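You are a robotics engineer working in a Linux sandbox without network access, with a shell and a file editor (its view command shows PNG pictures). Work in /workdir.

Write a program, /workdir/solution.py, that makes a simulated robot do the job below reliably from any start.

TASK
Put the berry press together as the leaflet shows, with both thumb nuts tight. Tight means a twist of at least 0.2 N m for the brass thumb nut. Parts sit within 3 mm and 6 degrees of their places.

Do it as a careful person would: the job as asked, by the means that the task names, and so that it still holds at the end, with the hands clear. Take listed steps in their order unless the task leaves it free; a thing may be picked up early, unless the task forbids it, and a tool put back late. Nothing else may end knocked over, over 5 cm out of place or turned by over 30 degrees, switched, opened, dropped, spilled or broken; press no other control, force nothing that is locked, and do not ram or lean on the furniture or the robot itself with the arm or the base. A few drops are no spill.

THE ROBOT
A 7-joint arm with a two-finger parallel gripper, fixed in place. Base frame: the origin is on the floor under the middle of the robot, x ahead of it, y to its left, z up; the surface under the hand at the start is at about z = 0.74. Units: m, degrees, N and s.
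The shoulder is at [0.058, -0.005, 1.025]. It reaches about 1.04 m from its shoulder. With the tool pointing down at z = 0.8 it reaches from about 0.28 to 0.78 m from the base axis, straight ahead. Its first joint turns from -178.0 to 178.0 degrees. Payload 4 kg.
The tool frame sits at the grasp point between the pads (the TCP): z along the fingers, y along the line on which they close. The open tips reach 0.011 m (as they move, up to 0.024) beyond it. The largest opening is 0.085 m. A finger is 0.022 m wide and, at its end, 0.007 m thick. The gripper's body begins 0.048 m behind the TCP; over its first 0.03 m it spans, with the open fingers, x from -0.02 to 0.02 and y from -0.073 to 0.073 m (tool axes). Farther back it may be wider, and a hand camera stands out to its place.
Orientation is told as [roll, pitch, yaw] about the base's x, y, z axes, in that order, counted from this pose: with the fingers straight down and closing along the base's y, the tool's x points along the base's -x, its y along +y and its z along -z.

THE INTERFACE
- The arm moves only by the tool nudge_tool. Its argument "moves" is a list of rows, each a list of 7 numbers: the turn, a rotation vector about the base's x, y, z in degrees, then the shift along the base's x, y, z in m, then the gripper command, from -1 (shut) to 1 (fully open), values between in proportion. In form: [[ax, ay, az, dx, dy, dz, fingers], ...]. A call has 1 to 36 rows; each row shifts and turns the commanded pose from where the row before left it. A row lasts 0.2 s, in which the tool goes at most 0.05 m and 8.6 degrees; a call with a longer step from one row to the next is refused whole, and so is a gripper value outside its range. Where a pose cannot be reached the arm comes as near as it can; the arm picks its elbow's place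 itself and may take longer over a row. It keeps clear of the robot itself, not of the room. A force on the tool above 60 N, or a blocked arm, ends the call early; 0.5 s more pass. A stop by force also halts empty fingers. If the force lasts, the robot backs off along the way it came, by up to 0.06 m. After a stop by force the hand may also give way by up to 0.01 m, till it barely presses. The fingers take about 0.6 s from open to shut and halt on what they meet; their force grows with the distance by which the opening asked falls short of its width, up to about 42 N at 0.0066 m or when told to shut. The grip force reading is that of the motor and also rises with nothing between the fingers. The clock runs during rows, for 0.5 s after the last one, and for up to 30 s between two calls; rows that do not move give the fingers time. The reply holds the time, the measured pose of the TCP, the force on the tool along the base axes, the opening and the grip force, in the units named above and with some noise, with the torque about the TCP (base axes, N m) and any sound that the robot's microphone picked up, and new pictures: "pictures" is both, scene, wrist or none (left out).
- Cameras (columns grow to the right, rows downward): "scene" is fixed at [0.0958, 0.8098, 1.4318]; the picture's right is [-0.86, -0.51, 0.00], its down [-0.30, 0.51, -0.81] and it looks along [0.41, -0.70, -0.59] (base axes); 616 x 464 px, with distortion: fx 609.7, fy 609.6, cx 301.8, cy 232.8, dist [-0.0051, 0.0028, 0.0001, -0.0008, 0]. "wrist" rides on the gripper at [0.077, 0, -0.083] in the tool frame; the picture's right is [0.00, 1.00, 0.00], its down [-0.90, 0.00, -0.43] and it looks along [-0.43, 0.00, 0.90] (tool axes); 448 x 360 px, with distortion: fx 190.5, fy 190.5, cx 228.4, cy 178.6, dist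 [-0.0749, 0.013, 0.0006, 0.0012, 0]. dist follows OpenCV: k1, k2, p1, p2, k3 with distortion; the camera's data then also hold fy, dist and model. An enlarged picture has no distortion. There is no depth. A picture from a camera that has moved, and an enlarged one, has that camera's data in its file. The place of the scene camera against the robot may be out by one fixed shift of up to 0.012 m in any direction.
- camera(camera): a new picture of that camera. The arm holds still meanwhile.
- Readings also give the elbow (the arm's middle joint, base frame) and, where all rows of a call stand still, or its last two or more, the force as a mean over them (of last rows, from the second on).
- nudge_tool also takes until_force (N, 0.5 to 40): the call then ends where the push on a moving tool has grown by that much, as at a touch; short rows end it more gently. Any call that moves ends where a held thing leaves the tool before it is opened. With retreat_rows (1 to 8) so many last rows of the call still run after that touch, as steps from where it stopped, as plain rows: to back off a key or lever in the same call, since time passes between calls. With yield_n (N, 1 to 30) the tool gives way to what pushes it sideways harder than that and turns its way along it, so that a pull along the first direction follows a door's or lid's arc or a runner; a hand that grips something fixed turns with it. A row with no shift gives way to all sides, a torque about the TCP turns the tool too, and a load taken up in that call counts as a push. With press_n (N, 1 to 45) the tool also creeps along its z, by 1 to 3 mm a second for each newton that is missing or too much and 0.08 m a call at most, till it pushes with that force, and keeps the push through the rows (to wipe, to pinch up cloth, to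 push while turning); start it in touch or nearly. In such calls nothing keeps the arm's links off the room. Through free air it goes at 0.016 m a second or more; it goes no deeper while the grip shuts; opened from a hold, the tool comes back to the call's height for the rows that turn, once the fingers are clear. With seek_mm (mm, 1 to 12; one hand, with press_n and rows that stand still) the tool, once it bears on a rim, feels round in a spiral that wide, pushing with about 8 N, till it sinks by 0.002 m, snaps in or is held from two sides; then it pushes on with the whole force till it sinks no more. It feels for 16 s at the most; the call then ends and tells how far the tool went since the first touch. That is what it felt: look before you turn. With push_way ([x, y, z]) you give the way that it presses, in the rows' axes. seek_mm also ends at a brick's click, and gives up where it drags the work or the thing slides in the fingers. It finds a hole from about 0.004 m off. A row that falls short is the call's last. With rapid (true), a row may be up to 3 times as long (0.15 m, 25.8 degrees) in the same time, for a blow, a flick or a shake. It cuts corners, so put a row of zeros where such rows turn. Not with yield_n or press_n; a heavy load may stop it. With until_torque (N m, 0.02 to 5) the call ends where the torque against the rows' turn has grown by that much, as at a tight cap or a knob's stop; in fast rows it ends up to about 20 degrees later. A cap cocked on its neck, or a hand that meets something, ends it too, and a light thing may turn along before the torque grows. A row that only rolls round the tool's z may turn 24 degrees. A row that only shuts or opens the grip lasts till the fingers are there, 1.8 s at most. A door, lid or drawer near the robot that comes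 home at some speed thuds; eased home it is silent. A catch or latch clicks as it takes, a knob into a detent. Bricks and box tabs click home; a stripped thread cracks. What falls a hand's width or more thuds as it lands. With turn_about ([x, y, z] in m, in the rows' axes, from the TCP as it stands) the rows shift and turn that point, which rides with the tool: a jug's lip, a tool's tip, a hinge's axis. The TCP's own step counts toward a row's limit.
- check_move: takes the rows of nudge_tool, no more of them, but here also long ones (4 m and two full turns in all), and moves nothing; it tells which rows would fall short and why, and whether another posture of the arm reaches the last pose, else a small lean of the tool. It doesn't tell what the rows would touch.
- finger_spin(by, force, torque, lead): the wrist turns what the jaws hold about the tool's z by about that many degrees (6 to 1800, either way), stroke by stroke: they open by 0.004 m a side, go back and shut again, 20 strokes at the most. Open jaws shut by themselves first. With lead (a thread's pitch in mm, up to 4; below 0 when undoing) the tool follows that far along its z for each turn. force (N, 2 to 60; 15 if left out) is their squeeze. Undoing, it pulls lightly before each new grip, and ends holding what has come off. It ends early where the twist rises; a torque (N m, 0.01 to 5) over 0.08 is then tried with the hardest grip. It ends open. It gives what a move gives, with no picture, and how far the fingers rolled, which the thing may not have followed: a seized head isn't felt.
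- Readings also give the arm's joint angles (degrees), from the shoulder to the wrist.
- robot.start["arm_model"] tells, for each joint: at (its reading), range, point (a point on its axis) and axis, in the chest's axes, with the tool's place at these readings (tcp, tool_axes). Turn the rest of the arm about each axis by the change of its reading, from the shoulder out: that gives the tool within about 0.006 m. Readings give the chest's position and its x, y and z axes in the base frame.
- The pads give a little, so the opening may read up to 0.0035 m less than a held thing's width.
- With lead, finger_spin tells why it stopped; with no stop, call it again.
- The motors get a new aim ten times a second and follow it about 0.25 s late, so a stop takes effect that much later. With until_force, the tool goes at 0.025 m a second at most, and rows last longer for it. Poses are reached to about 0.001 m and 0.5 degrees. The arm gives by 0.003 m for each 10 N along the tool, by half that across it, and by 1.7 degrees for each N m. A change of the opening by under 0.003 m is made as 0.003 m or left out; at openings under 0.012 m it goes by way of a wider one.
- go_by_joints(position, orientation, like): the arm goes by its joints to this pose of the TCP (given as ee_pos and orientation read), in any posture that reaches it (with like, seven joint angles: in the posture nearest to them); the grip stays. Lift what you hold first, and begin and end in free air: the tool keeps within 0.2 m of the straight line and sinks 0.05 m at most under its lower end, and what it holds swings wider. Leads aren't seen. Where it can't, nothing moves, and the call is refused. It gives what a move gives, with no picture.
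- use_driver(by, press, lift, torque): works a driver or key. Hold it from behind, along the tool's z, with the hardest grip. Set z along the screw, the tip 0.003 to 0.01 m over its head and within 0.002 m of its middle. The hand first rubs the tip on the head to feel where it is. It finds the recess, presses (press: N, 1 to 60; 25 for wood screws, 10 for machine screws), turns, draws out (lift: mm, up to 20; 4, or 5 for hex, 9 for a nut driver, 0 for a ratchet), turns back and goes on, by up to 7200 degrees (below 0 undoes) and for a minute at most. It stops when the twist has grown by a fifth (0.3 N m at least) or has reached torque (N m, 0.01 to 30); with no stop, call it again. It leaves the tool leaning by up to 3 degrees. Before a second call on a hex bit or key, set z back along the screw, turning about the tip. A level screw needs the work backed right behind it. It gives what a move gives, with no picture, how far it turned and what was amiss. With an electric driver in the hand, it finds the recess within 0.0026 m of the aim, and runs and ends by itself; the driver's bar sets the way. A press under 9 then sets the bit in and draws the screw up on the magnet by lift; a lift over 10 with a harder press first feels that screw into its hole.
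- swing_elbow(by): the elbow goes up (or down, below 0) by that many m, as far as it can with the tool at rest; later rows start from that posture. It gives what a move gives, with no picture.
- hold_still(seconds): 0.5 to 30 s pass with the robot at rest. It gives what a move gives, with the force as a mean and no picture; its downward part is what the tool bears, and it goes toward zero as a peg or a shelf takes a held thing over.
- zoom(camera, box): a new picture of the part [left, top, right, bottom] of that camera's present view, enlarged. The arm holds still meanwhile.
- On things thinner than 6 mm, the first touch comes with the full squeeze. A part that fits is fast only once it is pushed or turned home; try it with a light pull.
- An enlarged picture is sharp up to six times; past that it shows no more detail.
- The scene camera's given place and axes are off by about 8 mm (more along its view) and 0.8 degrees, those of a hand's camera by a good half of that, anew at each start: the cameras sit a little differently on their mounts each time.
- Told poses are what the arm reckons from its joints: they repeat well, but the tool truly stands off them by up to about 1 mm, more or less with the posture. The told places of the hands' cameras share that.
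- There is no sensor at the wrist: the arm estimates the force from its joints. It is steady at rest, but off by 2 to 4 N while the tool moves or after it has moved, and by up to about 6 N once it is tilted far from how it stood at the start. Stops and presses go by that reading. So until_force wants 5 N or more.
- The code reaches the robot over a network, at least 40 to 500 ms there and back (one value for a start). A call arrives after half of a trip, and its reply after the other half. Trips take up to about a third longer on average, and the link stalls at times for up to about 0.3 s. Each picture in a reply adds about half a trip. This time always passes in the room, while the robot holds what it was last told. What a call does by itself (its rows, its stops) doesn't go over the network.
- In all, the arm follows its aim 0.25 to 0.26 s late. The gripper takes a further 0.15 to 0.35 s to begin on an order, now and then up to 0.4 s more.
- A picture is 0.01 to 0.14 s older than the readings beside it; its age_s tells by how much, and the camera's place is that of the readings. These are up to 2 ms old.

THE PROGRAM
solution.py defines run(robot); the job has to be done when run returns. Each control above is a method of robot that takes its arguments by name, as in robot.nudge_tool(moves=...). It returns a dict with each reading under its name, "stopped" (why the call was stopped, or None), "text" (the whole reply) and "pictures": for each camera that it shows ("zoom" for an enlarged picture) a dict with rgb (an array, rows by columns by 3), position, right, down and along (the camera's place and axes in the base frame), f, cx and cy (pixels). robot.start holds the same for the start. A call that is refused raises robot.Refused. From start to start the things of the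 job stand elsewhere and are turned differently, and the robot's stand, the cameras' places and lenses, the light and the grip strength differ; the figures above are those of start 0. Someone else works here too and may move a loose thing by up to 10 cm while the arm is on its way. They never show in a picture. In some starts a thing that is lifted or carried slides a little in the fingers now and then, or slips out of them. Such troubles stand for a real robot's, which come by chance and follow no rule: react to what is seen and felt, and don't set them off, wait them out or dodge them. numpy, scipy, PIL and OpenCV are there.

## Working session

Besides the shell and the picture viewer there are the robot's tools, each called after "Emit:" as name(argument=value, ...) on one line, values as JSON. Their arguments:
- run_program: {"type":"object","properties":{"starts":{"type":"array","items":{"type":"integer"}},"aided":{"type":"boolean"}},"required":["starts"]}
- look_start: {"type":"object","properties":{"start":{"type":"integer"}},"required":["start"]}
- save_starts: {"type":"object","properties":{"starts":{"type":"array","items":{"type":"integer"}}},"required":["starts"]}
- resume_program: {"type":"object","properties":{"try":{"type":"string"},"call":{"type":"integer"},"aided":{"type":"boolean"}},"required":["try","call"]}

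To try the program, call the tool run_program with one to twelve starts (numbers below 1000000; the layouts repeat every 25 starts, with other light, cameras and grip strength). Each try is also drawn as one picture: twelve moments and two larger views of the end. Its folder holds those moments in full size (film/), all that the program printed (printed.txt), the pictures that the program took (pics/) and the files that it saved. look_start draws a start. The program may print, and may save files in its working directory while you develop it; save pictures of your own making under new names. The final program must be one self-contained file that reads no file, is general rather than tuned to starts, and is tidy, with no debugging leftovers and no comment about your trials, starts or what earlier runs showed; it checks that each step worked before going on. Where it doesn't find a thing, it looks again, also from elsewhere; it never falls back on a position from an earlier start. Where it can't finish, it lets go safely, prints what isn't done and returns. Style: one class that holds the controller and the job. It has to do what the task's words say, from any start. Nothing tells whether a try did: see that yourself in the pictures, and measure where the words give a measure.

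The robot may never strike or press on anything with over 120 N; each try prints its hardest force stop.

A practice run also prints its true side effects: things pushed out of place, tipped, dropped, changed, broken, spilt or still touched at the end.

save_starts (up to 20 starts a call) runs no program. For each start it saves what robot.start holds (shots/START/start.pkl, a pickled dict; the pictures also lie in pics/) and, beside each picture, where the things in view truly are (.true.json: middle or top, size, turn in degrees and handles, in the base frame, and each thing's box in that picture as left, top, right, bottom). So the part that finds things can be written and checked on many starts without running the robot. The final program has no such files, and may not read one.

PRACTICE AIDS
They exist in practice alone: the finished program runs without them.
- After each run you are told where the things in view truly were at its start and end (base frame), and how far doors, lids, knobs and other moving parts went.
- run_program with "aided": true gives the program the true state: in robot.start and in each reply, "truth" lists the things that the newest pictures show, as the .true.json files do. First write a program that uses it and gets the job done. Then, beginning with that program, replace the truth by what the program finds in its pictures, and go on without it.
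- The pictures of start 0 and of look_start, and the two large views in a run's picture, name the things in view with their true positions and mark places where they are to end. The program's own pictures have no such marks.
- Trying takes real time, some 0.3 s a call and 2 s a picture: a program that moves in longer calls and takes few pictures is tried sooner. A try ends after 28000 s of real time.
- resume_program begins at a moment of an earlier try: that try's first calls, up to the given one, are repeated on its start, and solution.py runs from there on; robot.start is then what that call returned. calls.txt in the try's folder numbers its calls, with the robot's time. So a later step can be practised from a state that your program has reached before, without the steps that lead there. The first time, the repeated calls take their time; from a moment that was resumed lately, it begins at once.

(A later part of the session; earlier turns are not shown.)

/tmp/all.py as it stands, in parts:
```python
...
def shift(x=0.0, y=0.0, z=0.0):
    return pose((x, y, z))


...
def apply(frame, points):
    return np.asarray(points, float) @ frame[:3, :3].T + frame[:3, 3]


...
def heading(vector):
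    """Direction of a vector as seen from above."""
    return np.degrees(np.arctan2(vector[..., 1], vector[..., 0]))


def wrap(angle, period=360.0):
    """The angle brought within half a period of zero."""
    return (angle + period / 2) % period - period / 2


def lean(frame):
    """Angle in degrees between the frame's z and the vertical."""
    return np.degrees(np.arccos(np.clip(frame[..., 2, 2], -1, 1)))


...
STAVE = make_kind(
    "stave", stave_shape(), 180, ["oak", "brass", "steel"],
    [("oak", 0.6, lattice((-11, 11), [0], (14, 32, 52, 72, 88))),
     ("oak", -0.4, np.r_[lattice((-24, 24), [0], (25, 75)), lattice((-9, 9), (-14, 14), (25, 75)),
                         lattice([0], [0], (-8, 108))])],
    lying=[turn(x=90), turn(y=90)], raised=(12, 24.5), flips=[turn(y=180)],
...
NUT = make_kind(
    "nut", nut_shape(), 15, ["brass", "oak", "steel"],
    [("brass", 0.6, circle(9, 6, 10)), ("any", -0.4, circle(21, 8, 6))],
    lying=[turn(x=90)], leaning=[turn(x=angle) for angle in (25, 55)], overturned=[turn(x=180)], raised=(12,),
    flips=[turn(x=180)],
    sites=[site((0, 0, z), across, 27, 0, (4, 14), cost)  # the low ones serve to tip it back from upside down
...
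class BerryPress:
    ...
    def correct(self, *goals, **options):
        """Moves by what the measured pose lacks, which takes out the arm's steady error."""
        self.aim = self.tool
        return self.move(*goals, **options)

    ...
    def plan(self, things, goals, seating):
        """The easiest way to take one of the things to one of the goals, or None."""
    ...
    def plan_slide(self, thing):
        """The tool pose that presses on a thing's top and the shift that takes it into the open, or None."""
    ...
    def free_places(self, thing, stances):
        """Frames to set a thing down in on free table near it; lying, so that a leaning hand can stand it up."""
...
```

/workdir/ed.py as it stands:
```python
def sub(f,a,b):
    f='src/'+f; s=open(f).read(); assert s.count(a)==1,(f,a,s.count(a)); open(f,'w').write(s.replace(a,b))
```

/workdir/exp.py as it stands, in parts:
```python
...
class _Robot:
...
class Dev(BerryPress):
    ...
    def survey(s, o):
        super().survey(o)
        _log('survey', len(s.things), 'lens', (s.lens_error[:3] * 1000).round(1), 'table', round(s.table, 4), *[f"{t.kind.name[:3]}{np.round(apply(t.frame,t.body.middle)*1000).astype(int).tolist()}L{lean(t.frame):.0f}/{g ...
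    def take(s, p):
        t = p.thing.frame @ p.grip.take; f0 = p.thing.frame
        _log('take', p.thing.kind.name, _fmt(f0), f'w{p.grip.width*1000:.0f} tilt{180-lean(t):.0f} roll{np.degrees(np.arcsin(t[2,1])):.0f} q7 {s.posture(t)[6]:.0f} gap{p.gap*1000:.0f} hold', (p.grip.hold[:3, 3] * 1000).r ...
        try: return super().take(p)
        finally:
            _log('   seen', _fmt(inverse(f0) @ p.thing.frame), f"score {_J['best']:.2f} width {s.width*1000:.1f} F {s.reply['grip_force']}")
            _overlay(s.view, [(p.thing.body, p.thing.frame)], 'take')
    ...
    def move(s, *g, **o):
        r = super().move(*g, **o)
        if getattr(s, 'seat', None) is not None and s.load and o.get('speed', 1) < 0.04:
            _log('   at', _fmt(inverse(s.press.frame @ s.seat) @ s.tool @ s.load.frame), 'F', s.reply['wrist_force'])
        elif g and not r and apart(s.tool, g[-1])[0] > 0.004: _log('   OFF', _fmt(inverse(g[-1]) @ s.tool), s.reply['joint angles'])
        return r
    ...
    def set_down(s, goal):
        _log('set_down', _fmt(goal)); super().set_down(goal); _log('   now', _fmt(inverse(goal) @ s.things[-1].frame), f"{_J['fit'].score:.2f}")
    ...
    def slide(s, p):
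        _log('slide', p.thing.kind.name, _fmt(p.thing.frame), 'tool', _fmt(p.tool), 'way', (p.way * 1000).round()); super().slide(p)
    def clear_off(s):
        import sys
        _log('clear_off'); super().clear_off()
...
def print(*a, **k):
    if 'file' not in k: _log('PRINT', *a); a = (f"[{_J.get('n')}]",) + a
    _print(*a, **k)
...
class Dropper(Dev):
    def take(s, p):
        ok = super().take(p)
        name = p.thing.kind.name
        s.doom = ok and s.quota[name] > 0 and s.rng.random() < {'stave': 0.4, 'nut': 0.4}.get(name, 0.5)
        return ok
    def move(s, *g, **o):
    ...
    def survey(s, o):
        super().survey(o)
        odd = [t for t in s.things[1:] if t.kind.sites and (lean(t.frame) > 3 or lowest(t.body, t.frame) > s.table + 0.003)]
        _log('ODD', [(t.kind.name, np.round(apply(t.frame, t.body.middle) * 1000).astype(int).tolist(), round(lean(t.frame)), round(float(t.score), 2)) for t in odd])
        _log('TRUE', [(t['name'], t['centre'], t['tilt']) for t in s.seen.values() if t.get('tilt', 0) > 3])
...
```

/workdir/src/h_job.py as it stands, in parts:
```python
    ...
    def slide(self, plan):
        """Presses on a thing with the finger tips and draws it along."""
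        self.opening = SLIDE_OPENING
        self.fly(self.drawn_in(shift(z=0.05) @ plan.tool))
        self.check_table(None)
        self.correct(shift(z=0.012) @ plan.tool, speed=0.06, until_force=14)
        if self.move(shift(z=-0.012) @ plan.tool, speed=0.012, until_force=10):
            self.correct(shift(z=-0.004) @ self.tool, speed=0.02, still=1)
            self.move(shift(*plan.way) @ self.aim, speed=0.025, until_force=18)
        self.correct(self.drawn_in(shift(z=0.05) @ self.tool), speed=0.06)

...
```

```bash
cd /workdir; cat drop.py; cat mkexp.py; cat dev.py; cat build.sh
```

```text
class Dropper(Dev):
    def take(s, p):
        ok = super().take(p)
        name = p.thing.kind.name
        s.doom = ok and s.quota[name] > 0 and s.rng.random() < {'stave': 0.4, 'nut': 0.4}.get(name, 0.5)
        return ok
    def move(s, *g, **o):
        if s.load and getattr(s, 'doom', False) and len(g) > 4:
            s.doom = False; k = int(min(s.rng.integers(2, 9), len(g) - 3)); name = s.load.kind.name; s.quota[name] -= 1
            super().move(*g[:k], speed=0.16)
            _log('DROP', name, _fmt(s.tool @ s.load.frame))
            s.opening = s.load.width + 0.012; s.load = None
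            super().move(s.aim, *g[k:k + 1], speed=0.1, still=2)
            s.dropped = name
            raise RuntimeError(f'DROP {name}')
        return super().move(*g, **o)
    def survey(s, o):
        super().survey(o)
        odd = [t for t in s.things[1:] if t.kind.sites and (lean(t.frame) > 3 or lowest(t.body, t.frame) > s.table + 0.003)]
        _log('ODD', [(t.kind.name, np.round(apply(t.frame, t.body.middle) * 1000).astype(int).tolist(), round(lean(t.frame)), round(float(t.score), 2)) for t in odd])
        _log('TRUE', [(t['name'], t['centre'], t['tilt']) for t in s.seen.values() if t.get('tilt', 0) > 3])
    def overview(s, az):
        s.seen = {}
        return super().overview(az)
    def look(s, points=None):
        v = super().look(points)
        for t in _J.get('truth') or []:
            getattr(s, 'seen', {})[tuple(t.get('centre', ()))] = t
        return v
def run(robot):
    j = Dropper(_Robot(robot)); j.quota = dict(stave=3, hoop=1, plunger=1, crossbar=1, nut=1)
    j.rng = np.random.default_rng(int(robot.start['pictures']['scene']['rgb'].sum()))
    j.assemble()
# mkexp.py START 'body'  -> exp.py (dev logger + original start readings + custom run)
import pickle,sys,numpy as np
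st=pickle.load(open(f'shots/{sys.argv[1]}/start.pkl','rb'))
st={k:v for k,v in st.items() if k not in('text','truth')}
for p in st['pictures'].values(): p['rgb']=list(p['rgb'].shape)
open('exp.py','w').write(open('dev.py').read()+f"\narray=np.array\nST={st!r}\n"+'''def run(robot):
    for p in ST['pictures'].values(): p['rgb']=np.zeros(p['rgb'],np.uint8)
    r=_Robot(robot); now=r.start; r.start=ST
    j=Dev(r); j.note(now); j.aim=j.tool; j.opening=j.width
'''+sys.argv[2]+'\n')
# ---- dev logging (not part of the final program)
import time as _time
_LOG = open('log.txt', 'w')
_J = {}
_T0 = _time.time()
SKIP = ()
def _log(*a):
    j = _J.get('j')
    print(f"[{_J.get('n',0)} t={j.reply['time_s']:.0f} r={_time.time()-_T0:.0f}]" if j else '', *a, file=_LOG, flush=True)
def _fmt(f):
    return f"({f[0,3]*1000:.1f},{f[1,3]*1000:.1f},{f[2,3]*1000:.1f} r{np.degrees(rotvec(f[:3,:3])).round(1).tolist()})"
def _overlay(view, items, name):
    im = cv2.resize(view.rgb[..., ::-1], None, fx=2, fy=2, interpolation=cv2.INTER_CUBIC)
    ts = [Record(body=b, frame=f) for b, f in items]
    for i, t in enumerate(ts):
        for p in outline(view, t.body, t.frame, [o for o in ts if o is not t], 3.0).pixels:
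            cv2.circle(im, tuple(int(round(v * 16)) for v in (p + .5) * 2 - .5), 12, [(255, 255, 0), (0, 255, 0)][i % 2], -1, cv2.LINE_AA, 4)
    cv2.imwrite(f"o{_J['n']:03d}_{name}.jpg", im, [1, 80])
class _Robot:
    def __init__(s, r): s.r = r; s.start = r.start; s.Refused = r.Refused
    def __getattr__(s, k):
        def call(**a):
            _J['n'] = _J.get('n', 0) + 1
            out = getattr(s.r, k)(**a)
            if out.get('truth'): _J['truth'] = out['truth']
            if out.get('stopped') or k == 'finger_spin': _log('  ', k, 'STOP', str(out.get('stopped'))[:48], 'F', out.get('wrist_force'), 'T', out.get('torque'), 'w', out.get('grip_width'), 'z', out['ee_pos'][2], out.get('fingers rolled', ''))
            if 'sound' in out.get('text', '').lower() or 'heard' in out.get('text', '').lower(): _log('   SOUND', [l for l in out['text'].split('\n') if 'sound' in l.lower() or 'heard' in l.lower()])
            if 'short' in out.get('text', '').lower(): _log('   SHORT', [l for l in out['text'].split('\n') if 'short' in l.lower()])
            return out
        return call
_fit0 = fit
def fit(*a, **k):
    _J['fit'] = r = _fit0(*a, **k); _J['best'] = max(_J.get('prev', 0), r.score); _J['prev'] = r.score; return r
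class _Done(Exception): pass
class Dev(BerryPress):
    def __init__(s, r):
        super().__init__(r); _J['j'] = s
    def look(s, points=None):
        s.view = v = super().look(points)
        import pickle
        pickle.dump(dict(png=cv2.imencode('.jpg', v.rgb, [1, 97])[1], view={k: x for k, x in vars(v).items() if k != 'rgb'}, lens=s.lens_error, table=s.table,
                         things=[(t.kind.name, t.frame) for t in s.things], load=s.load and (s.load.kind.name, s.load.frame), filled=[x.filled for x in s.seats]), open(f"s{_J['n']:04d}.pkl", 'wb'))
        return v
    def survey(s, o):
        super().survey(o)
        _log('survey', len(s.things), 'lens', (s.lens_error[:3] * 1000).round(1), 'table', round(s.table, 4), *[f"{t.kind.name[:3]}{np.round(apply(t.frame,t.body.middle)*1000).astype(int).tolist()}L{lean(t.frame):.0f}/{getattr(t,'score',0):.2f}" for t in s.things])
    def take(s, p):
        t = p.thing.frame @ p.grip.take; f0 = p.thing.frame
        _log('take', p.thing.kind.name, _fmt(f0), f'w{p.grip.width*1000:.0f} tilt{180-lean(t):.0f} roll{np.degrees(np.arcsin(t[2,1])):.0f} q7 {s.posture(t)[6]:.0f} gap{p.gap*1000:.0f} hold', (p.grip.hold[:3, 3] * 1000).round())
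        try: return super().take(p)
        finally:
            _log('   seen', _fmt(inverse(f0) @ p.thing.frame), f"score {_J['best']:.2f} width {s.width*1000:.1f} F {s.reply['grip_force']}")
            _overlay(s.view, [(p.thing.body, p.thing.frame)], 'take')
    def sight_load(s, v):
        f0 = s.load.frame
        try: super().sight_load(v)
        finally: _log('   load', _fmt(inverse(f0) @ s.load.frame), f"{_J['best']:.2f}")
    def sight_press(s, v, o):
        f0 = s.press.frame
        try: super().sight_press(v, o)
        finally:
            _log('   press', _fmt(inverse(f0) @ s.press.frame), f"{_J['fit'].score:.2f}")
            if s.load: _overlay(v, [(s.press.body, s.press.frame), (s.load.body, v.tool @ s.load.frame)], 'seat')
    def insert(s, seat):
        s.seat = seat; _log('insert', _fmt(seat))
        try: super().insert(seat)
        finally: s.seat = None
    def move(s, *g, **o):
        r = super().move(*g, **o)
        if getattr(s, 'seat', None) is not None and s.load and o.get('speed', 1) < 0.04:
            _log('   at', _fmt(inverse(s.press.frame @ s.seat) @ s.tool @ s.load.frame), 'F', s.reply['wrist_force'])
        elif g and not r and apart(s.tool, g[-1])[0] > 0.004: _log('   OFF', _fmt(inverse(g[-1]) @ s.tool), s.reply['joint angles'])
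        return r
    def sight_seated(s, thing):
        f0 = thing.frame
        try: super().sight_seated(thing)
        finally:
            _log('   seated', thing.kind.name, _fmt(inverse(f0) @ thing.frame), f"z {(thing.frame[2,3]-s.press.frame[2,3])*1000:.1f} {_J['best']:.2f}")
            _overlay(s.view, [(s.press.body, s.press.frame), (thing.body, thing.frame)], 'confirm')
    def search_seats(s, kind):
        r = super().search_seats(kind); _log('search_seats', [(_fmt(inverse(s.press.frame) @ t.frame), round(t.score, 2)) for t in r]); return r
    def next_seat(s):
        keep = s.seats
        s.seats = [x for x in keep if x.kind.name not in SKIP]
        try:
            if all(x.filled for x in s.seats): raise _Done()
            return super().next_seat()
        finally: s.seats = keep
    def set_down(s, goal):
        _log('set_down', _fmt(goal)); super().set_down(goal); _log('   now', _fmt(inverse(goal) @ s.things[-1].frame), f"{_J['fit'].score:.2f}")
    def draw_pan_near(s):
        f0 = s.press.frame; r = super().draw_pan_near()
        if r: _log('dragged', _fmt(inverse(f0) @ s.press.frame))
        return r
    def slide(s, p):
        _log('slide', p.thing.kind.name, _fmt(p.thing.frame), 'tool', _fmt(p.tool), 'way', (p.way * 1000).round()); super().slide(p)
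    def clear_off(s):
        import sys
        _log('clear_off'); super().clear_off()
_print = print
def print(*a, **k):
    if 'file' not in k: _log('PRINT', *a); a = (f"[{_J.get('n')}]",) + a
    _print(*a, **k)
def run(robot):
    t0 = _time.time(); c0 = _time.process_time()
    j = Dev(_Robot(robot))
    try: j.assemble()
    except _Done: j.clear_off(); print('done (partial)')
    print(f"sim {j.reply['time_s']:.0f}s real {_time.time()-t0:.0f}s cpu {_time.process_time()-c0:.0f}s")
#!/bin/bash
# build.sh [dev]
cd /workdir
python - "$@" <<'PY'
import glob,sys,re
out=''
for f in sorted(glob.glob('src/*.py')):
    s=open(f).read()
    out+= s if (not out or s.startswith('\n')) else '\n\n'+s
out=re.sub(r'\n{4,}','\n\n\n',out).rstrip('\n')+'\n'
out=re.sub(r'(?<!\n)\n\n(# -----|class )',r'\n\n\n\1',out)
if len(sys.argv)>1: out+='\n\n'+open(sys.argv[1]+'.py').read()
open('solution.py','w').write(out)
PY
```

```bash
cd /workdir && cat > lean.py <<'E'

class Leaner(Dev):
    def pressing_poses(s, spot, points):
        az = heading(spot - s.shoulder)
        for t in super().pressing_poses(spot, points):
            if 180 - lean(t) > s.least and abs(wrap(heading(t[:3, 2]) - az - s.towards)) < 50: yield t
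def run(robot):
    j = Leaner(_Robot(robot)); j.survey(0)
    for kind, rest, tests in ((STAVE, 1, ((25, 0), (25, 90))), (NUT, 0, ((25, 0), (40, 90), (10, -90))), (NUT, 1, ((25, 0), (25, -90)))):
        try:
            things = [t for t in j.things if t.kind is kind]
            p = next(filter(None, (j.plan([t], j.free_places(t, kind.rests[rest][:1]), False) for t in things)))
            while not j.take(p): p = j.plan([p.thing], j.free_places(p.thing, kind.rests[rest][:1]), False)
            j.set_down(p.goal); t = j.things[-1]
            for j.least, j.towards in tests:
                j.places_used = [t.frame]
                p = j.plan_slide(t)
                if not p: print('no plan', kind.name, j.least, j.towards); continue
                m0 = apply(t.frame, t.body.middle)
                j.slide(p); j.clear_off(); j.survey(0)
                t = min((x for x in j.things if x.kind is kind), key=lambda x: np.linalg.norm(apply(x.frame, x.body.middle) - m0 - p.way / 2))
                print(kind.name, rest, 'lean', round(180 - lean(p.tool)), 'roll', round(np.degrees(np.arcsin(p.tool[2, 1]))), 'way', (p.way[:2] * 1000).round(), 'went', ((apply(t.frame, t.body.middle) - m0) * 1000).round(), 'L', round(lean(t.frame)))
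        except RuntimeError as e:
            print('setback', e); j.clear_off(); j.survey(0)
    j.clear_off()
E
cat dev.py lean.py > exp.py; ./build.sh exp; python -c "import solution"
```

```text
(no output)
```

Emit:
run_program(starts=[2,9], aided=true)

```text
start 2: the program ran to its end; ended at 617 s after 259 calls; force stops 0; side effects: none; picture: runs/049_start2/film.png
truly, at the start (base frame, m): press pan middle [0.605, -0.03, 0.824], turned -89.0 degrees; oak stave middle [0.732, 0.081, 0.79], turned -45.0 degrees; oak stave middle [0.49, 0.203, 0.79], turned 79.0 degrees; oak stave middle [0.536, 0.061, 0.757], turned 88.0 degrees; oak stave middle [0.707, 0.298, 0.79], turned -130.0 degrees; oak stave middle [0.492, 0.379, 0.79], turned 102.0 degrees; oak stave middle [0.471, 0.156, 0.79], turned 163.0 degrees; oak stave middle [0.425, 0.088, 0.79], turned 119.0 degrees; oak stave middle [0.665, 0.319, 0.79], turned 93.0 degrees; steel hoop middle [0.457, -0.263, 0.748], turned 152.0 degrees; wooden plunger middle [0.719, 0.186, 0.791], turned 23.0 degrees; crossbar middle [0.728, -0.368, 0.769], turned -53.0 degrees; brass thumb nut middle [0.413, -0.419, 0.747], turned -44.0 degrees; brass thumb nut middle [0.685, -0.516, 0.747], turned -116.0 degrees; stave stand middle [0.572, 0.239, 0.752], turned -94.0 degrees
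truly, at the end (base frame, m): press pan middle [0.605, -0.03, 0.824], turned -89.0 degrees; oak stave middle [0.732, 0.081, 0.79], turned -45.0 degrees; oak stave middle [0.49, 0.203, 0.79], turned 79.0 degrees; oak stave middle [0.536, 0.061, 0.757], turned 88.0 degrees; oak stave middle [0.707, 0.298, 0.79], turned -130.0 degrees; oak stave middle [0.492, 0.379, 0.79], turned 102.0 degrees; oak stave middle [0.471, 0.156, 0.79], turned 163.0 degrees; oak stave middle [0.425, 0.088, 0.79], turned 119.0 degrees; oak stave middle [0.539, -0.358, 0.747], turned 119.0 degrees; steel hoop middle [0.457, -0.263, 0.748], turned 152.0 degrees; wooden plunger middle [0.719, 0.186, 0.791], turned 23.0 degrees; crossbar middle [0.728, -0.368, 0.769], turned -53.0 degrees; brass thumb nut middle [0.413, -0.419, 0.747], turned -44.0 degrees; brass thumb nut middle [0.579, -0.179, 0.747], turned 174.0 degrees
[72] stave 1 lean 30 roll 21 way [26. 37.] went [23. 35.  0.] L 90
[98] stave 1 lean 30 roll -30 way [41. 19.] went [5. 4. 0.] L 90
[138] nut 0 lean 30 roll -21 way [26. 37.] went [29. 39.  0.] L 0
[164] nut 0 lean 42 roll -42 way [41. 19.] went [ 2.  5. -0.] L 0
[192] nut 0 lean 15 roll 11 way [41. 19.] went [36. 13.  0.] L 0
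[230] nut 1 lean 30 roll -21 way [41. 19.] went [-8. -1.  0.] L 90
[258] nut 1 lean 30 roll 7 way [-26.  37.] went [-5. 21. -7.] L 0

start 9: the program ran to its end; ended at 609 s after 259 calls; force stops 0; side effects: none; picture: runs/049_start9/film.png
truly, at the start (base frame, m): press pan middle [0.681, 0.01, 0.824], turned -101.0 degrees; oak stave middle [0.438, 0.233, 0.79], turned 141.0 degrees; oak stave middle [0.675, 0.367, 0.747], turned -75.0 degrees; oak stave middle [0.623, 0.429, 0.79], turned -58.0 degrees; oak stave middle [0.426, 0.34, 0.79], turned 179.0 degrees; oak stave middle [0.459, 0.179, 0.79], turned 142.0 degrees; oak stave middle [0.429, 0.116, 0.79], turned -149.0 degrees; oak stave middle [0.509, 0.146, 0.79], turned -54.0 degrees; oak stave middle [0.48, 0.047, 0.79], turned -26.0 degrees; steel hoop middle [0.403, -0.14, 0.748], turned 63.0 degrees; wooden plunger middle [0.665, 0.207, 0.791], turned 76.0 degrees; crossbar middle [0.786, -0.326, 0.769], turned 104.0 degrees; brass thumb nut middle [0.45, -0.283, 0.747], turned -85.0 degrees; brass thumb nut middle [0.586, -0.335, 0.747], turned -56.0 degrees; stave stand middle [0.543, 0.29, 0.752], turned -89.0 degrees
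truly, at the end (base frame, m): press pan middle [0.681, 0.01, 0.824], turned -101.0 degrees; oak stave middle [0.438, 0.233, 0.79], turned 141.0 degrees; oak stave middle [0.675, 0.367, 0.747], turned -75.0 degrees; oak stave middle [0.639, -0.191, 0.747], turned 121.0 degrees; oak stave middle [0.426, 0.34, 0.79], turned 179.0 degrees; oak stave middle [0.459, 0.179, 0.79], turned 142.0 degrees; oak stave middle [0.429, 0.116, 0.79], turned -149.0 degrees; oak stave middle [0.509, 0.146, 0.79], turned -54.0 degrees; oak stave middle [0.48, 0.047, 0.79], turned -26.0 degrees; steel hoop middle [0.403, -0.14, 0.748], turned 63.0 degrees; wooden plunger middle [0.665, 0.207, 0.791], turned 76.0 degrees; crossbar middle [0.786, -0.326, 0.769], turned 104.0 degrees; brass thumb nut middle [0.57, -0.127, 0.747], turned -163.0 degrees; brass thumb nut middle [0.535, -0.259, 0.754], turned -120.0 degrees
[72] stave 1 lean 30 roll 21 way [26. 37.] went [20. 27. -0.] L 90
[98] stave 1 lean 30 roll -30 way [41. 19.] went [2. 6. 0.] L 90
[138] nut 0 lean 30 roll 21 way [-26.  37.] went [-29.  33.   0.] L 0
[164] nut 0 lean 42 roll -42 way [-26.  37.] went [ 3.  4. -0.] L 0
[192] nut 0 lean 15 roll 11 way [-26.  37.] went [-16.  11.   0.] L 0
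[230] nut 1 lean 30 roll 21 way [26. 37.] went [ -2. -24.  -7.] L 0
[258] nut 1 lean 30 roll 14 way [26. 37.] went [22. 37.  0.] L 0
```

```bash
cd /workdir && grep -A4 "slide" runs/049_start2/log.txt | grep -v "survey\|clear_off\|^--" | cut -c1-220; echo; grep -A3 "slide" runs/049_start9/log.txt | grep -v "survey\|clear_off\|^--" | cut -c1-220
```

```text
[44 t=100 r=85] slide stave (466.8,-421.3,746.9 r[52.5, 90.7, 90.6]) tool (510.9,-400.1,783.8 r[142.1, -53.5, 16.8]) way [26. 37.  0.]
[48 t=113 r=93]    nudge_tool STOP stopped in row 11: the force on the tool changed F [0.2, 0.5, 2.8] T [-0.07, 0.15, -0.03] w 0.012 z 0.7812 
[72 t=147 r=138] PRINT stave 1 lean 30 roll 21 way [26. 37.] went [23. 35.  0.] L 90
[72 t=147 r=141] slide stave (489.7,-385.7,747.1 r[53.2, 89.8, 89.8]) tool (533.6,-359.8,782.1 r[-143.2, 48.1, -12.9]) way [41. 19.  0.]
[76 t=185 r=157]    OFF (1.9,-0.5,-3.6 r[0.2, 0.3, -0.0]) [-47.3, 60.5, 10.2, 67.4, -41.5, 68.1, 37.3]
[98 t=212 r=197] PRINT stave 1 lean 30 roll -30 way [41. 19.] went [5. 4. 0.] L 90
[110 t=258 r=227] slide nut (610.5,-238.3,740.0 r[0.0, 0.0, 2.5]) tool (612.5,-235.6,784.4 r[-156.4, 32.4, -35.8]) way [26. 37.  0.]
[114 t=267 r=233]    nudge_tool STOP stopped in row 11: the force on the tool changed F [2.7, 1.1, 2.8] T [-0.07, 0.34, -0.06] w 0.0124 z 0.7803 
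[115 t=272 r=234]    OFF (1.8,1.9,-3.0 r[-0.2, 0.2, 0.0]) [-48.7, 51.3, -20.6, 94.5, -25.9, 21.6, 37.3]
[138 t=301 r=278] slide nut (639.1,-199.4,740.0 r[0.0, 0.0, -52.2]) tool (637.1,-205.4,781.8 r[-136.4, 22.8, -8.8]) way [41. 19.  0.]
[142 t=336 r=293]    OFF (2.0,-1.6,-5.3 r[-0.3, 0.2, -0.1]) [-36.8, 67.9, 3.8, 56.4, -43.7, 77.4, 38.3]
[143 t=338 r=294]    OFF (-1.4,1.2,4.5 r[0.1, -0.2, 0.1]) [-36.7, 63.8, 3.8, 56.6, -42.9, 80.4, 35.4]
[164 t=364 r=336] slide nut (641.1,-194.1,740.0 r[0.0, 0.0, 4.6]) tool (632.6,-200.4,782.7 r[168.1, -27.3, -18.2]) way [41. 19.  0.]
[168 t=397 r=350]    nudge_tool STOP stopped in row 11: the force on the tool changed F [0.6, 1.3, 2.2] T [-0.05, -0.04, -0.13] w 0.0124 z 0.7814 
[169 t=402 r=351]    OFF (-0.9,1.2,-3.8 r[-0.4, -0.2, 0.7]) [-11.4, 64.0, 8.3, 50.4, 2.8, 76.9, -4.0]
[171 t=407 r=354]    OFF (1.5,-1.7,3.4 r[-0.0, 0.0, -0.1]) [-10.1, 68.0, 8.4, 32.5, 2.1, 91.1, -5.0]
[204 t=485 r=428] slide nut (591.4,-192.0,754.0 r[68.7, 69.6, -68.7]) tool (591.6,-196.6,797.2 r[-156.7, 28.5, -35.1]) way [41. 19.  0.]
[208 t=499 r=435]    OFF (3.5,-0.0,-3.0 r[-0.2, 0.4, -0.1]) [-31.6, 45.3, 3.5, 102.0, -63.2, 31.0, 68.2]
[209 t=500 r=436]    OFF (-3.0,-0.6,3.2 r[0.1, -0.3, -0.1]) [-28.8, 40.0, 7.5, 101.0, -57.1, 36.3, 59.9]
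[230 t=526 r=476] slide nut (582.4,-192.9,754.1 r[-8.9, 123.0, -123.0]) tool (578.9,-201.8,795.3 r[142.2, -67.6, 32.1]) way [-26.  37.   0.]
[234 t=559 r=491]    nudge_tool STOP stopped in row 10: the force on the tool changed F [1.3, 0.1, -0.1] T [-0.11, 0.21, -0.08] w 0.012 z 0.7952 
[258 t=595 r=530] PRINT nut 1 lean 30 roll 7 way [-26.  37.] went [-5. 21. -7.] L 0

[44 t=98 r=82] slide stave (660.5,-195.8,746.8 r[81.0, -46.5, -46.5]) tool (614.5,-223.4,783.7 r[150.8, -28.8, 23.1]) way [26. 37.  0.]
[48 t=110 r=89]    nudge_tool STOP stopped in row 11: the force on the tool changed F [-1.9, 1.2, 3.2] T [-0.12, 0.04, -0.04] w 0.0123 z 0.7807 
[72 t=146 r=137] slide stave (680.3,-168.6,746.5 r[81.0, -46.4, -46.4]) tool (636.6,-196.9,781.4 r[-148.3, 24.5, -6.6]) way [41. 19.  0.]
[76 t=184 r=152]    OFF (1.4,-0.2,-5.0 r[-0.2, 0.2, -0.1]) [-31.3, 62.0, 4.6, 62.9, -35.7, 68.0, 32.5]
[77 t=186 r=153]    OFF (-1.3,-0.6,5.8 r[0.1, -0.2, 0.0]) [-30.3, 58.1, 6.3, 62.4, -36.0, 72.3, 30.4]
[110 t=251 r=216] slide nut (576.3,-306.1,739.5 r[0.0, -0.0, 30.0]) tool (575.3,-309.2,783.8 r[147.2, -40.4, 20.2]) way [-26.  37.   0.]
[114 t=261 r=223]    nudge_tool STOP stopped in row 11: the force on the tool changed F [-1.7, 1.3, 2.4] T [-0.04, -0.13, 0.09] w 0.0115 z 0.7817 
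[138 t=296 r=267] slide nut (547.1,-273.4,739.7 r[0.0, 0.0, 32.7]) tool (544.0,-278.9,781.4 r[-134.3, 35.1, -13.5]) way [-26.  37.   0.]
[142 t=330 r=282]    OFF (0.9,-1.5,-5.4 r[-0.1, 0.4, 0.2]) [-46.9, 61.9, 7.3, 72.3, -47.6, 72.7, 47.7]
[143 t=331 r=283]    OFF (-1.2,0.8,5.0 r[0.0, -0.2, 0.1]) [-46.5, 57.4, 7.5, 72.5, -46.4, 75.8, 44.4]
[164 t=358 r=322] slide nut (550.1,-269.2,739.7 r[-0.0, 0.0, 53.3]) tool (540.6,-273.8,782.3 r[165.9, -42.6, -19.4]) way [-26.  37.   0.]
[168 t=387 r=335]    nudge_tool STOP stopped in row 11: the force on the tool changed F [-0.2, -0.4, 1.0] T [0.16, 0.08, 0.05] w 0.0123 z 0.7816 
[204 t=472 r=411] slide nut (549.7,-146.1,753.5 r[-87.7, -23.6, -23.4]) tool (547.7,-142.0,796.8 r[152.7, -21.3, 24.9]) way [26. 37.  0.]
[230 t=518 r=457] PRINT nut 1 lean 30 roll 21 way [26. 37.] went [ -2. -24.  -7.] L 0
[230 t=518 r=460] slide nut (547.4,-162.5,739.5 r[0.0, -0.0, -20.0]) tool (540.9,-162.3,783.4 r[117.2, -95.7, 14.4]) way [26. 37.  0.]
[234 t=549 r=474]    nudge_tool STOP stopped in row 8: the force on the tool changed  F [-0.9, -0.3, 1.1] T [0.03, 0.01, 0.04] w 0.0115 z 0.7827 
```

```bash
cd /workdir && python - <<'E'
from ed import sub
sub('h_job.py','''        if self.move(shift(z=-0.012) @ plan.tool, speed=0.012, until_force=10):
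            self.correct(shift(z=-0.004) @ self.tool, speed=0.02, still=1)
            self.move(shift(*plan.way) @ self.aim, speed=0.025, until_force=18)
''','''        self.move(shift(z=-0.012) @ plan.tool, speed=0.012, until_force=10)
        self.correct(shift(z=-0.004) @ self.tool, speed=0.02, still=1)
        self.move(shift(*plan.way) @ self.aim, speed=0.025, until_force=18)
''')
E
sed -i 's/((STAVE, 1, ((25, 0), (25, 90))), (NUT, 0, ((25, 0), (40, 90), (10, -90))), (NUT, 1, ((25, 0), (25, -90))))/((STAVE, 1, ((25, 90), (40, -90))), (NUT, 0, ((40, 90), (25, -90))))/' lean.py; cat dev.py lean.py > exp.py; ./build.sh exp; python -c "import solution"
```

```text
(no output)
```

Emit:
run_program(starts=[2], aided=true)

```text
start 2: the program ran to its end; ended at 302 s after 125 calls; force stops 0; side effects: none; picture: runs/050_start2/film.png
truly, at the start (base frame, m): press pan middle [0.605, -0.03, 0.824], turned -89.0 degrees; oak stave middle [0.732, 0.081, 0.79], turned -45.0 degrees; oak stave middle [0.49, 0.203, 0.79], turned 79.0 degrees; oak stave middle [0.536, 0.061, 0.757], turned 88.0 degrees; oak stave middle [0.707, 0.298, 0.79], turned -130.0 degrees; oak stave middle [0.492, 0.379, 0.79], turned 102.0 degrees; oak stave middle [0.471, 0.156, 0.79], turned 163.0 degrees; oak stave middle [0.425, 0.088, 0.79], turned 119.0 degrees; oak stave middle [0.665, 0.319, 0.79], turned 93.0 degrees; steel hoop middle [0.457, -0.263, 0.748], turned 152.0 degrees; wooden plunger middle [0.719, 0.186, 0.791], turned 23.0 degrees; crossbar middle [0.728, -0.368, 0.769], turned -53.0 degrees; brass thumb nut middle [0.413, -0.419, 0.747], turned -44.0 degrees; brass thumb nut middle [0.685, -0.516, 0.747], turned -116.0 degrees; stave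 stand middle [0.572, 0.239, 0.752], turned -94.0 degrees
truly, at the end (base frame, m): press pan middle [0.605, -0.03, 0.824], turned -89.0 degrees; oak stave middle [0.732, 0.081, 0.79], turned -45.0 degrees; oak stave middle [0.49, 0.203, 0.79], turned 79.0 degrees; oak stave middle [0.536, 0.061, 0.757], turned 88.0 degrees; oak stave middle [0.707, 0.298, 0.79], turned -130.0 degrees; oak stave middle [0.467, 0.301, 0.747], turned -106.0 degrees; oak stave middle [0.471, 0.156, 0.79], turned 163.0 degrees; oak stave middle [0.425, 0.088, 0.79], turned 119.0 degrees; oak stave middle [0.665, 0.319, 0.79], turned 93.0 degrees; steel hoop middle [0.457, -0.263, 0.748], turned 152.0 degrees; wooden plunger middle [0.719, 0.186, 0.791], turned 23.0 degrees; crossbar middle [0.728, -0.368, 0.769], turned -53.0 degrees; brass thumb nut middle [0.413, -0.419, 0.747], turned -44.0 degrees; brass thumb nut middle [0.603, -0.51, 0.747], turned -113.0 degrees
[72] stave 1 lean 30 roll -30 way [ -4. -45.] went [ -7. -39.  -1.] L 90
[100] stave 1 lean 42 roll 28 way [-12. -43.] went [ -6. -45.  -0.] L 90
[103] setback the nut is no longer where it was
```

```bash
cd /workdir && ./build.sh && awk 'length>120' solution.py; python -c "import solution"; python -m pyflakes solution.py 2>&1 | head; tail -3 solution.py; cp solution.py final_v5.py; rm -rf src_v5; cp -r src src_v5
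```

```text
python3.13: No module named pyflakes
def run(robot):
    BerryPress(robot).assemble()
```

Emit:
run_program(starts=[4615,4718,4819,4921,5022,5123])

```text
start 4615: the program ran to its end; ended at 939 s after 282 calls; force stops 0; side effects: none; picture: runs/051_start4615/film.png
truly, at the start (base frame, m): press pan middle [0.624, 0.061, 0.824], turned -89.0 degrees; oak stave middle [0.783, 0.319, 0.79], turned -34.0 degrees; oak stave middle [0.526, 0.474, 0.79], turned -168.0 degrees; oak stave middle [0.586, 0.472, 0.79], turned -89.0 degrees; oak stave middle [0.439, 0.27, 0.79], turned -1.0 degrees; oak stave middle [0.52, 0.15, 0.747], turned 24.0 degrees; oak stave middle [0.589, 0.206, 0.79], turned -164.0 degrees; oak stave middle [0.755, 0.18, 0.79], turned -122.0 degrees; oak stave middle [0.423, 0.337, 0.79], turned -14.0 degrees; steel hoop middle [0.589, -0.159, 0.748], turned 159.0 degrees; wooden plunger middle [0.691, 0.405, 0.791], turned -78.0 degrees; crossbar middle [0.736, -0.26, 0.769], turned -77.0 degrees; brass thumb nut middle [0.428, 0.078, 0.747], turned -134.0 degrees; brass thumb nut middle [0.667, -0.29, 0.747], turned -178.0 degrees; stave stand middle [0.533, 0.323, 0.752], turned -89.0 degrees
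truly, at the end (base frame, m): press pan middle [0.623, 0.061, 0.824], turned -89.0 degrees; oak stave middle [0.596, 0.024, 0.804], turned -44.0 degrees; oak stave middle [0.686, 0.061, 0.804], turned -89.0 degrees; oak stave middle [0.67, 0.099, 0.804], turned 136.0 degrees; oak stave middle [0.632, 0.114, 0.804], turned 0.0 degrees; oak stave middle [0.58, 0.061, 0.804], turned 91.0 degrees; oak stave middle [0.671, 0.024, 0.804], turned 46.0 degrees; oak stave middle [0.595, 0.098, 0.804], turned -134.0 degrees; oak stave middle [0.634, 0.008, 0.804], turned 1.0 degrees; steel hoop middle [0.633, 0.061, 0.844], turned 91.0 degrees; wooden plunger middle [0.633, 0.062, 0.829], turned -109.0 degrees; crossbar middle [0.633, 0.061, 0.915], turned 91.0 degrees; brass thumb nut middle [0.632, 0.153, 0.907], turned -143.0 degrees; brass thumb nut middle [0.634, -0.031, 0.907], turned -157.0 degrees; press leaflet middle [0.906, 0.062, 0.873], turned -88.0 degrees
The press is together and both nuts are tight.

start 4718: the program ran to its end; ended at 1250 s after 403 calls; force stops 0; side effects: none; picture: runs/051_start4718/film.png
truly, at the start (base frame, m): press pan middle [0.552, -0.37, 0.824], turned 127.0 degrees; oak stave middle [0.602, -0.098, 0.79], turned 133.0 degrees; oak stave middle [0.484, -0.197, 0.79], turned -88.0 degrees; oak stave middle [0.736, -0.007, 0.79], turned -47.0 degrees; oak stave middle [0.818, -0.11, 0.79], turned 136.0 degrees; oak stave middle [0.846, -0.313, 0.79], turned 54.0 degrees; oak stave middle [0.649, -0.019, 0.79], turned -166.0 degrees; oak stave middle [0.681, -0.06, 0.79], turned -149.0 degrees; oak stave middle [0.607, -0.169, 0.79], turned -121.0 degrees; steel hoop middle [0.262, -0.406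, 0.748], turned 27.0 degrees; wooden plunger middle [0.731, -0.313, 0.791], turned -140.0 degrees; crossbar middle [0.369, -0.643, 0.769], turned 42.0 degrees; brass thumb nut middle [0.094, -0.468, 0.747], turned 175.0 degrees; brass thumb nut middle [0.519, -0.576, 0.747], turned -92.0 degrees; stave stand middle [0.695, -0.172, 0.752], turned -140.0 degrees
truly, at the end (base frame, m): press pan middle [0.544, -0.358, 0.824], turned 128.0 degrees; oak stave middle [0.59, -0.369, 0.804], turned 83.0 degrees; oak stave middle [0.57, -0.405, 0.804], turned -142.0 degrees; oak stave middle [0.484, -0.357, 0.804], turned 83.0 degrees; oak stave middle [0.495, -0.397, 0.804], turned 128.0 degrees; oak stave middle [0.543, -0.311, 0.804], turned -7.0 degrees; oak stave middle [0.578, -0.331, 0.804], turned 129.0 degrees; oak stave middle [0.531, -0.417, 0.804], turned 174.0 degrees; oak stave middle [0.504, -0.322, 0.804], turned -142.0 degrees; steel hoop middle [0.537, -0.364, 0.844], turned 128.0 degrees; wooden plunger middle [0.536, -0.364, 0.829], turned -158.0 degrees; crossbar middle [0.537, -0.364, 0.915], turned 128.0 degrees; brass thumb nut middle [0.594, -0.436, 0.907], turned -137.0 degrees; brass thumb nut middle [0.48, -0.292, 0.907], turned -79.0 degrees; stave stand middle [0.695, -0.172, 0.752], turned -140.0 degrees; press leaflet middle [0.734, -0.579, 0.873], turned -132.0 degrees
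Setback: the stave slipped out of the fingers.
Setback: the stave slipped out of the fingers.
Setback: the nut slipped out of the fingers.
The press is together and both nuts are tight.

start 4819: the program ran to its end; ended at 1069 s after 318 calls; force stops 0; side effects: none; picture: runs/051_start4819/film.png
truly, at the start (base frame, m): press pan middle [0.483, -0.073, 0.824], turned -123.0 degrees; oak stave middle [0.635, 0.275, 0.79], turned -159.0 degrees; oak stave middle [0.443, 0.389, 0.79], turned 150.0 degrees; oak stave middle [0.435, 0.293, 0.79], turned -64.0 degrees; oak stave middle [0.685, 0.357, 0.79], turned 138.0 degrees; oak stave middle [0.611, 0.42, 0.79], turned 26.0 degrees; oak stave middle [0.715, 0.06, 0.79], turned -36.0 degrees; oak stave middle [0.777, 0.163, 0.79], turned 81.0 degrees; oak stave middle [0.481, 0.254, 0.79], turned 31.0 degrees; steel hoop middle [0.521, -0.383, 0.748], turned -145.0 degrees; wooden plunger middle [0.702, 0.197, 0.791], turned -8.0 degrees; crossbar middle [0.661, -0.203, 0.769], turned -89.0 degrees; brass thumb nut middle [0.763, -0.199, 0.747], turned -176.0 degrees; brass thumb nut middle [0.722, -0.38, 0.747], turned -22.0 degrees
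truly, at the end (base frame, m): press pan middle [0.483, -0.073, 0.824], turned -123.0 degrees; oak stave middle [0.543, -0.066, 0.804], turned 102.0 degrees; oak stave middle [0.48, -0.027, 0.804], turned -167.0 degrees; oak stave middle [0.463, -0.123, 0.804], turned -32.0 degrees; oak stave middle [0.446, -0.05, 0.804], turned -123.0 degrees; oak stave middle [0.502, -0.13, 0.804], turned 13.0 degrees; oak stave middle [0.52, -0.034, 0.804], turned -33.0 degrees; oak stave middle [0.439, -0.09, 0.804], turned -77.0 degrees; oak stave middle [0.536, -0.107, 0.804], turned 57.0 degrees; steel hoop middle [0.491, -0.078, 0.844], turned -122.0 degrees; wooden plunger middle [0.49, -0.078, 0.829], turned -44.0 degrees; crossbar middle [0.491, -0.078, 0.915], turned 57.0 degrees; brass thumb nut middle [0.54, -0.001, 0.907], turned -170.0 degrees; brass thumb nut middle [0.441, -0.156, 0.907], turned -72.0 degrees
Setback: the nut is no longer where it was.
The press is together and both nuts are tight.

start 4921: the program ran to its end; ended at 1094 s after 369 calls; force stops 0; side effects: none; picture: runs/051_start4921/film.png
truly, at the start (base frame, m): press pan middle [0.664, -0.251, 0.824], turned 174.0 degrees; oak stave middle [0.449, -0.028, 0.79], turned 169.0 degrees; oak stave middle [0.466, -0.204, 0.79], turned -76.0 degrees; oak stave middle [0.676, 0.109, 0.79], turned -46.0 degrees; oak stave middle [0.553, -0.112, 0.79], turned 166.0 degrees; oak stave middle [0.729, -0.105, 0.79], turned 151.0 degrees; oak stave middle [0.431, -0.098, 0.79], turned 168.0 degrees; oak stave middle [0.451, 0.099, 0.79], turned -63.0 degrees; oak stave middle [0.441, 0.022, 0.79], turned 122.0 degrees; steel hoop middle [0.458, -0.475, 0.748], turned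 116.0 degrees; wooden plunger middle [0.689, -0.022, 0.791], turned -100.0 degrees; crossbar middle [0.703, -0.556, 0.769], turned 158.0 degrees; brass thumb nut middle [0.675, -0.459, 0.747], turned -112.0 degrees; brass thumb nut middle [0.393, -0.341, 0.747], turned -170.0 degrees
truly, at the end (base frame, m): press pan middle [0.609, -0.241, 0.824], turned 174.0 degrees; oak stave middle [0.602, -0.303, 0.804], turned 174.0 degrees; oak stave middle [0.661, -0.256, 0.804], turned -96.0 degrees; oak stave middle [0.613, -0.198, 0.804], turned -6.0 degrees; oak stave middle [0.555, -0.245, 0.804], turned 84.0 degrees; oak stave middle [0.575, -0.21, 0.804], turned 39.0 degrees; oak stave middle [0.641, -0.292, 0.804], turned -141.0 degrees; oak stave middle [0.567, -0.284, 0.804], turned -51.0 degrees; oak stave middle [0.649, -0.217, 0.804], turned 129.0 degrees; steel hoop middle [0.608, -0.25, 0.844], turned -6.0 degrees; wooden plunger middle [0.608, -0.25, 0.829], turned -106.0 degrees; crossbar middle [0.608, -0.251, 0.915], turned 174.0 degrees; brass thumb nut middle [0.516, -0.241, 0.907], turned -121.0 degrees; brass thumb nut middle [0.699, -0.26, 0.907], turned -174.0 degrees; stave stand middle [0.55, 0.029, 0.752], turned -90.0 degrees
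Setback: the stave slipped out of the fingers.
Setback: the plunger slipped out of the fingers.
The press is together and both nuts are tight.

start 5022: the program ran to its end; ended at 998 s after 276 calls; force stops 0; side effects: none; picture: runs/051_start5022/film.png
truly, at the start (base frame, m): press pan middle [0.484, -0.45, 0.824], turned -135.0 degrees; oak stave middle [0.729, -0.257, 0.79], turned -50.0 degrees; oak stave middle [0.625, -0.407, 0.79], turned -68.0 degrees; oak stave middle [0.721, -0.08, 0.79], turned -22.0 degrees; oak stave middle [0.595, -0.133, 0.79], turned -67.0 degrees; oak stave middle [0.779, -0.164, 0.79], turned -87.0 degrees; oak stave middle [0.461, -0.293, 0.79], turned -45.0 degrees; oak stave middle [0.602, -0.356, 0.79], turned -125.0 degrees; oak stave middle [0.663, -0.101, 0.79], turned -178.0 degrees; steel hoop middle [0.322, -0.58, 0.748], turned 54.0 degrees; wooden plunger middle [0.781, -0.339, 0.791], turned -55.0 degrees; crossbar middle [0.404, -0.819, 0.769], turned -51.0 degrees; brass thumb nut middle [0.183, -0.671, 0.747], turned 126.0 degrees; brass thumb nut middle [0.144, -0.524, 0.747], turned 73.0 degrees
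truly, at the end (base frame, m): press pan middle [0.484, -0.45, 0.824], turned -135.0 degrees; oak stave middle [0.437, -0.457, 0.804], turned -90.0 degrees; oak stave middle [0.528, -0.494, 0.804], turned -135.0 degrees; oak stave middle [0.544, -0.457, 0.804], turned -90.0 degrees; oak stave middle [0.453, -0.494, 0.804], turned 135.0 degrees; oak stave middle [0.453, -0.419, 0.804], turned -135.0 degrees; oak stave middle [0.528, -0.419, 0.804], turned -45.0 degrees; oak stave middle [0.491, -0.404, 0.804], turned 0.0 degrees; oak stave middle [0.491, -0.51, 0.804], turned -180.0 degrees; steel hoop middle [0.491, -0.457, 0.844], turned 45.0 degrees; wooden plunger middle [0.491, -0.457, 0.829], turned -70.0 degrees; crossbar middle [0.491, -0.457, 0.915], turned -135.0 degrees; brass thumb nut middle [0.556, -0.392, 0.907], turned 157.0 degrees; brass thumb nut middle [0.425, -0.522, 0.907], turned 76.0 degrees; stave stand middle [0.622, -0.227, 0.752], turned -135.0 degrees; press leaflet middle [0.664, -0.673, 0.873], turned -142.0 degrees
The press is together and both nuts are tight.

start 5123: the program ran to its end; ended at 1078 s after 324 calls; force stops 0; side effects: none; picture: runs/051_start5123/film.png
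truly, at the start (base frame, m): press pan middle [0.534, 0.066, 0.824], turned 0.0 degrees; oak stave middle [0.788, 0.248, 0.79], turned 76.0 degrees; oak stave middle [0.462, 0.42, 0.79], turned 2.0 degrees; oak stave middle [0.62, 0.418, 0.79], turned -134.0 degrees; oak stave middle [0.616, -0.085, 0.79], turned -122.0 degrees; oak stave middle [0.448, 0.208, 0.79], turned -147.0 degrees; oak stave middle [0.534, 0.423, 0.79], turned -27.0 degrees; oak stave middle [0.735, 0.04, 0.79], turned 165.0 degrees; oak stave middle [0.711, 0.35, 0.79], turned 163.0 degrees; steel hoop middle [0.61, -0.253, 0.748], turned -92.0 degrees; wooden plunger middle [0.67, 0.26, 0.791], turned -119.0 degrees; crossbar middle [0.822, -0.35, 0.769], turned 113.0 degrees; brass thumb nut middle [0.37, -0.406, 0.747], turned 97.0 degrees; brass thumb nut middle [0.747, -0.013, 0.747], turned 107.0 degrees; stave stand middle [0.55, 0.279, 0.752], turned -90.0 degrees
truly, at the end (base frame, m): press pan middle [0.534, 0.066, 0.824], turned 0.0 degrees; oak stave middle [0.497, 0.038, 0.804], turned 135.0 degrees; oak stave middle [0.481, 0.075, 0.804], turned -90.0 degrees; oak stave middle [0.534, 0.128, 0.804], turned -180.0 degrees; oak stave middle [0.587, 0.076, 0.804], turned -89.0 degrees; oak stave middle [0.571, 0.113, 0.804], turned 135.0 degrees; oak stave middle [0.534, 0.023, 0.804], turned 1.0 degrees; oak stave middle [0.572, 0.038, 0.804], turned -134.0 degrees; oak stave middle [0.496, 0.113, 0.804], turned 45.0 degrees; steel hoop middle [0.534, 0.075, 0.844], turned 0.0 degrees; wooden plunger middle [0.533, 0.074, 0.829], turned -122.0 degrees; crossbar middle [0.534, 0.076, 0.915], turned -180.0 degrees; brass thumb nut middle [0.442, 0.075, 0.907], turned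 125.0 degrees; brass thumb nut middle [0.626, 0.076, 0.907], turned 105.0 degrees; stave stand middle [0.55, 0.279, 0.752], turned -90.0 degrees
Setback: the nut slipped out of the fingers.
Setback: the nut slipped out of the fingers.
The press is together and both nuts are tight.
```

```bash
cd /workdir; ls runs/051_start4718/film | tail -4; ls runs/051_start4718/pics | tail -6; cat > nutpics.py <<'E'
import sys,glob,cv2,numpy as np
rows=[]
for r in sys.argv[1:]:
    fs=sorted(glob.glob(f'runs/{r}/pics/*zoom*.png'),key=lambda f:int(f.split('/')[-1].split('_')[0]))[-10:]
    ims=[cv2.resize(cv2.imread(f),(336,270)) for f in (fs[-1],fs[-2],fs[-4],fs[-5])]
    cv2.putText(ims[0],r,(3,15),0,.5,(0,0,255)); rows.append(np.hstack(ims))
cv2.imwrite('/tmp/m.png',np.vstack(rows))
E
python nutpics.py 051_start4718 051_start5123
```

```text
08_611s.png
09_942s.png
10_1108s.png
11_1250s.png
436_zoom.json
436_zoom.png
444_zoom.json
444_zoom.png
454_zoom.json
454_zoom.png
```

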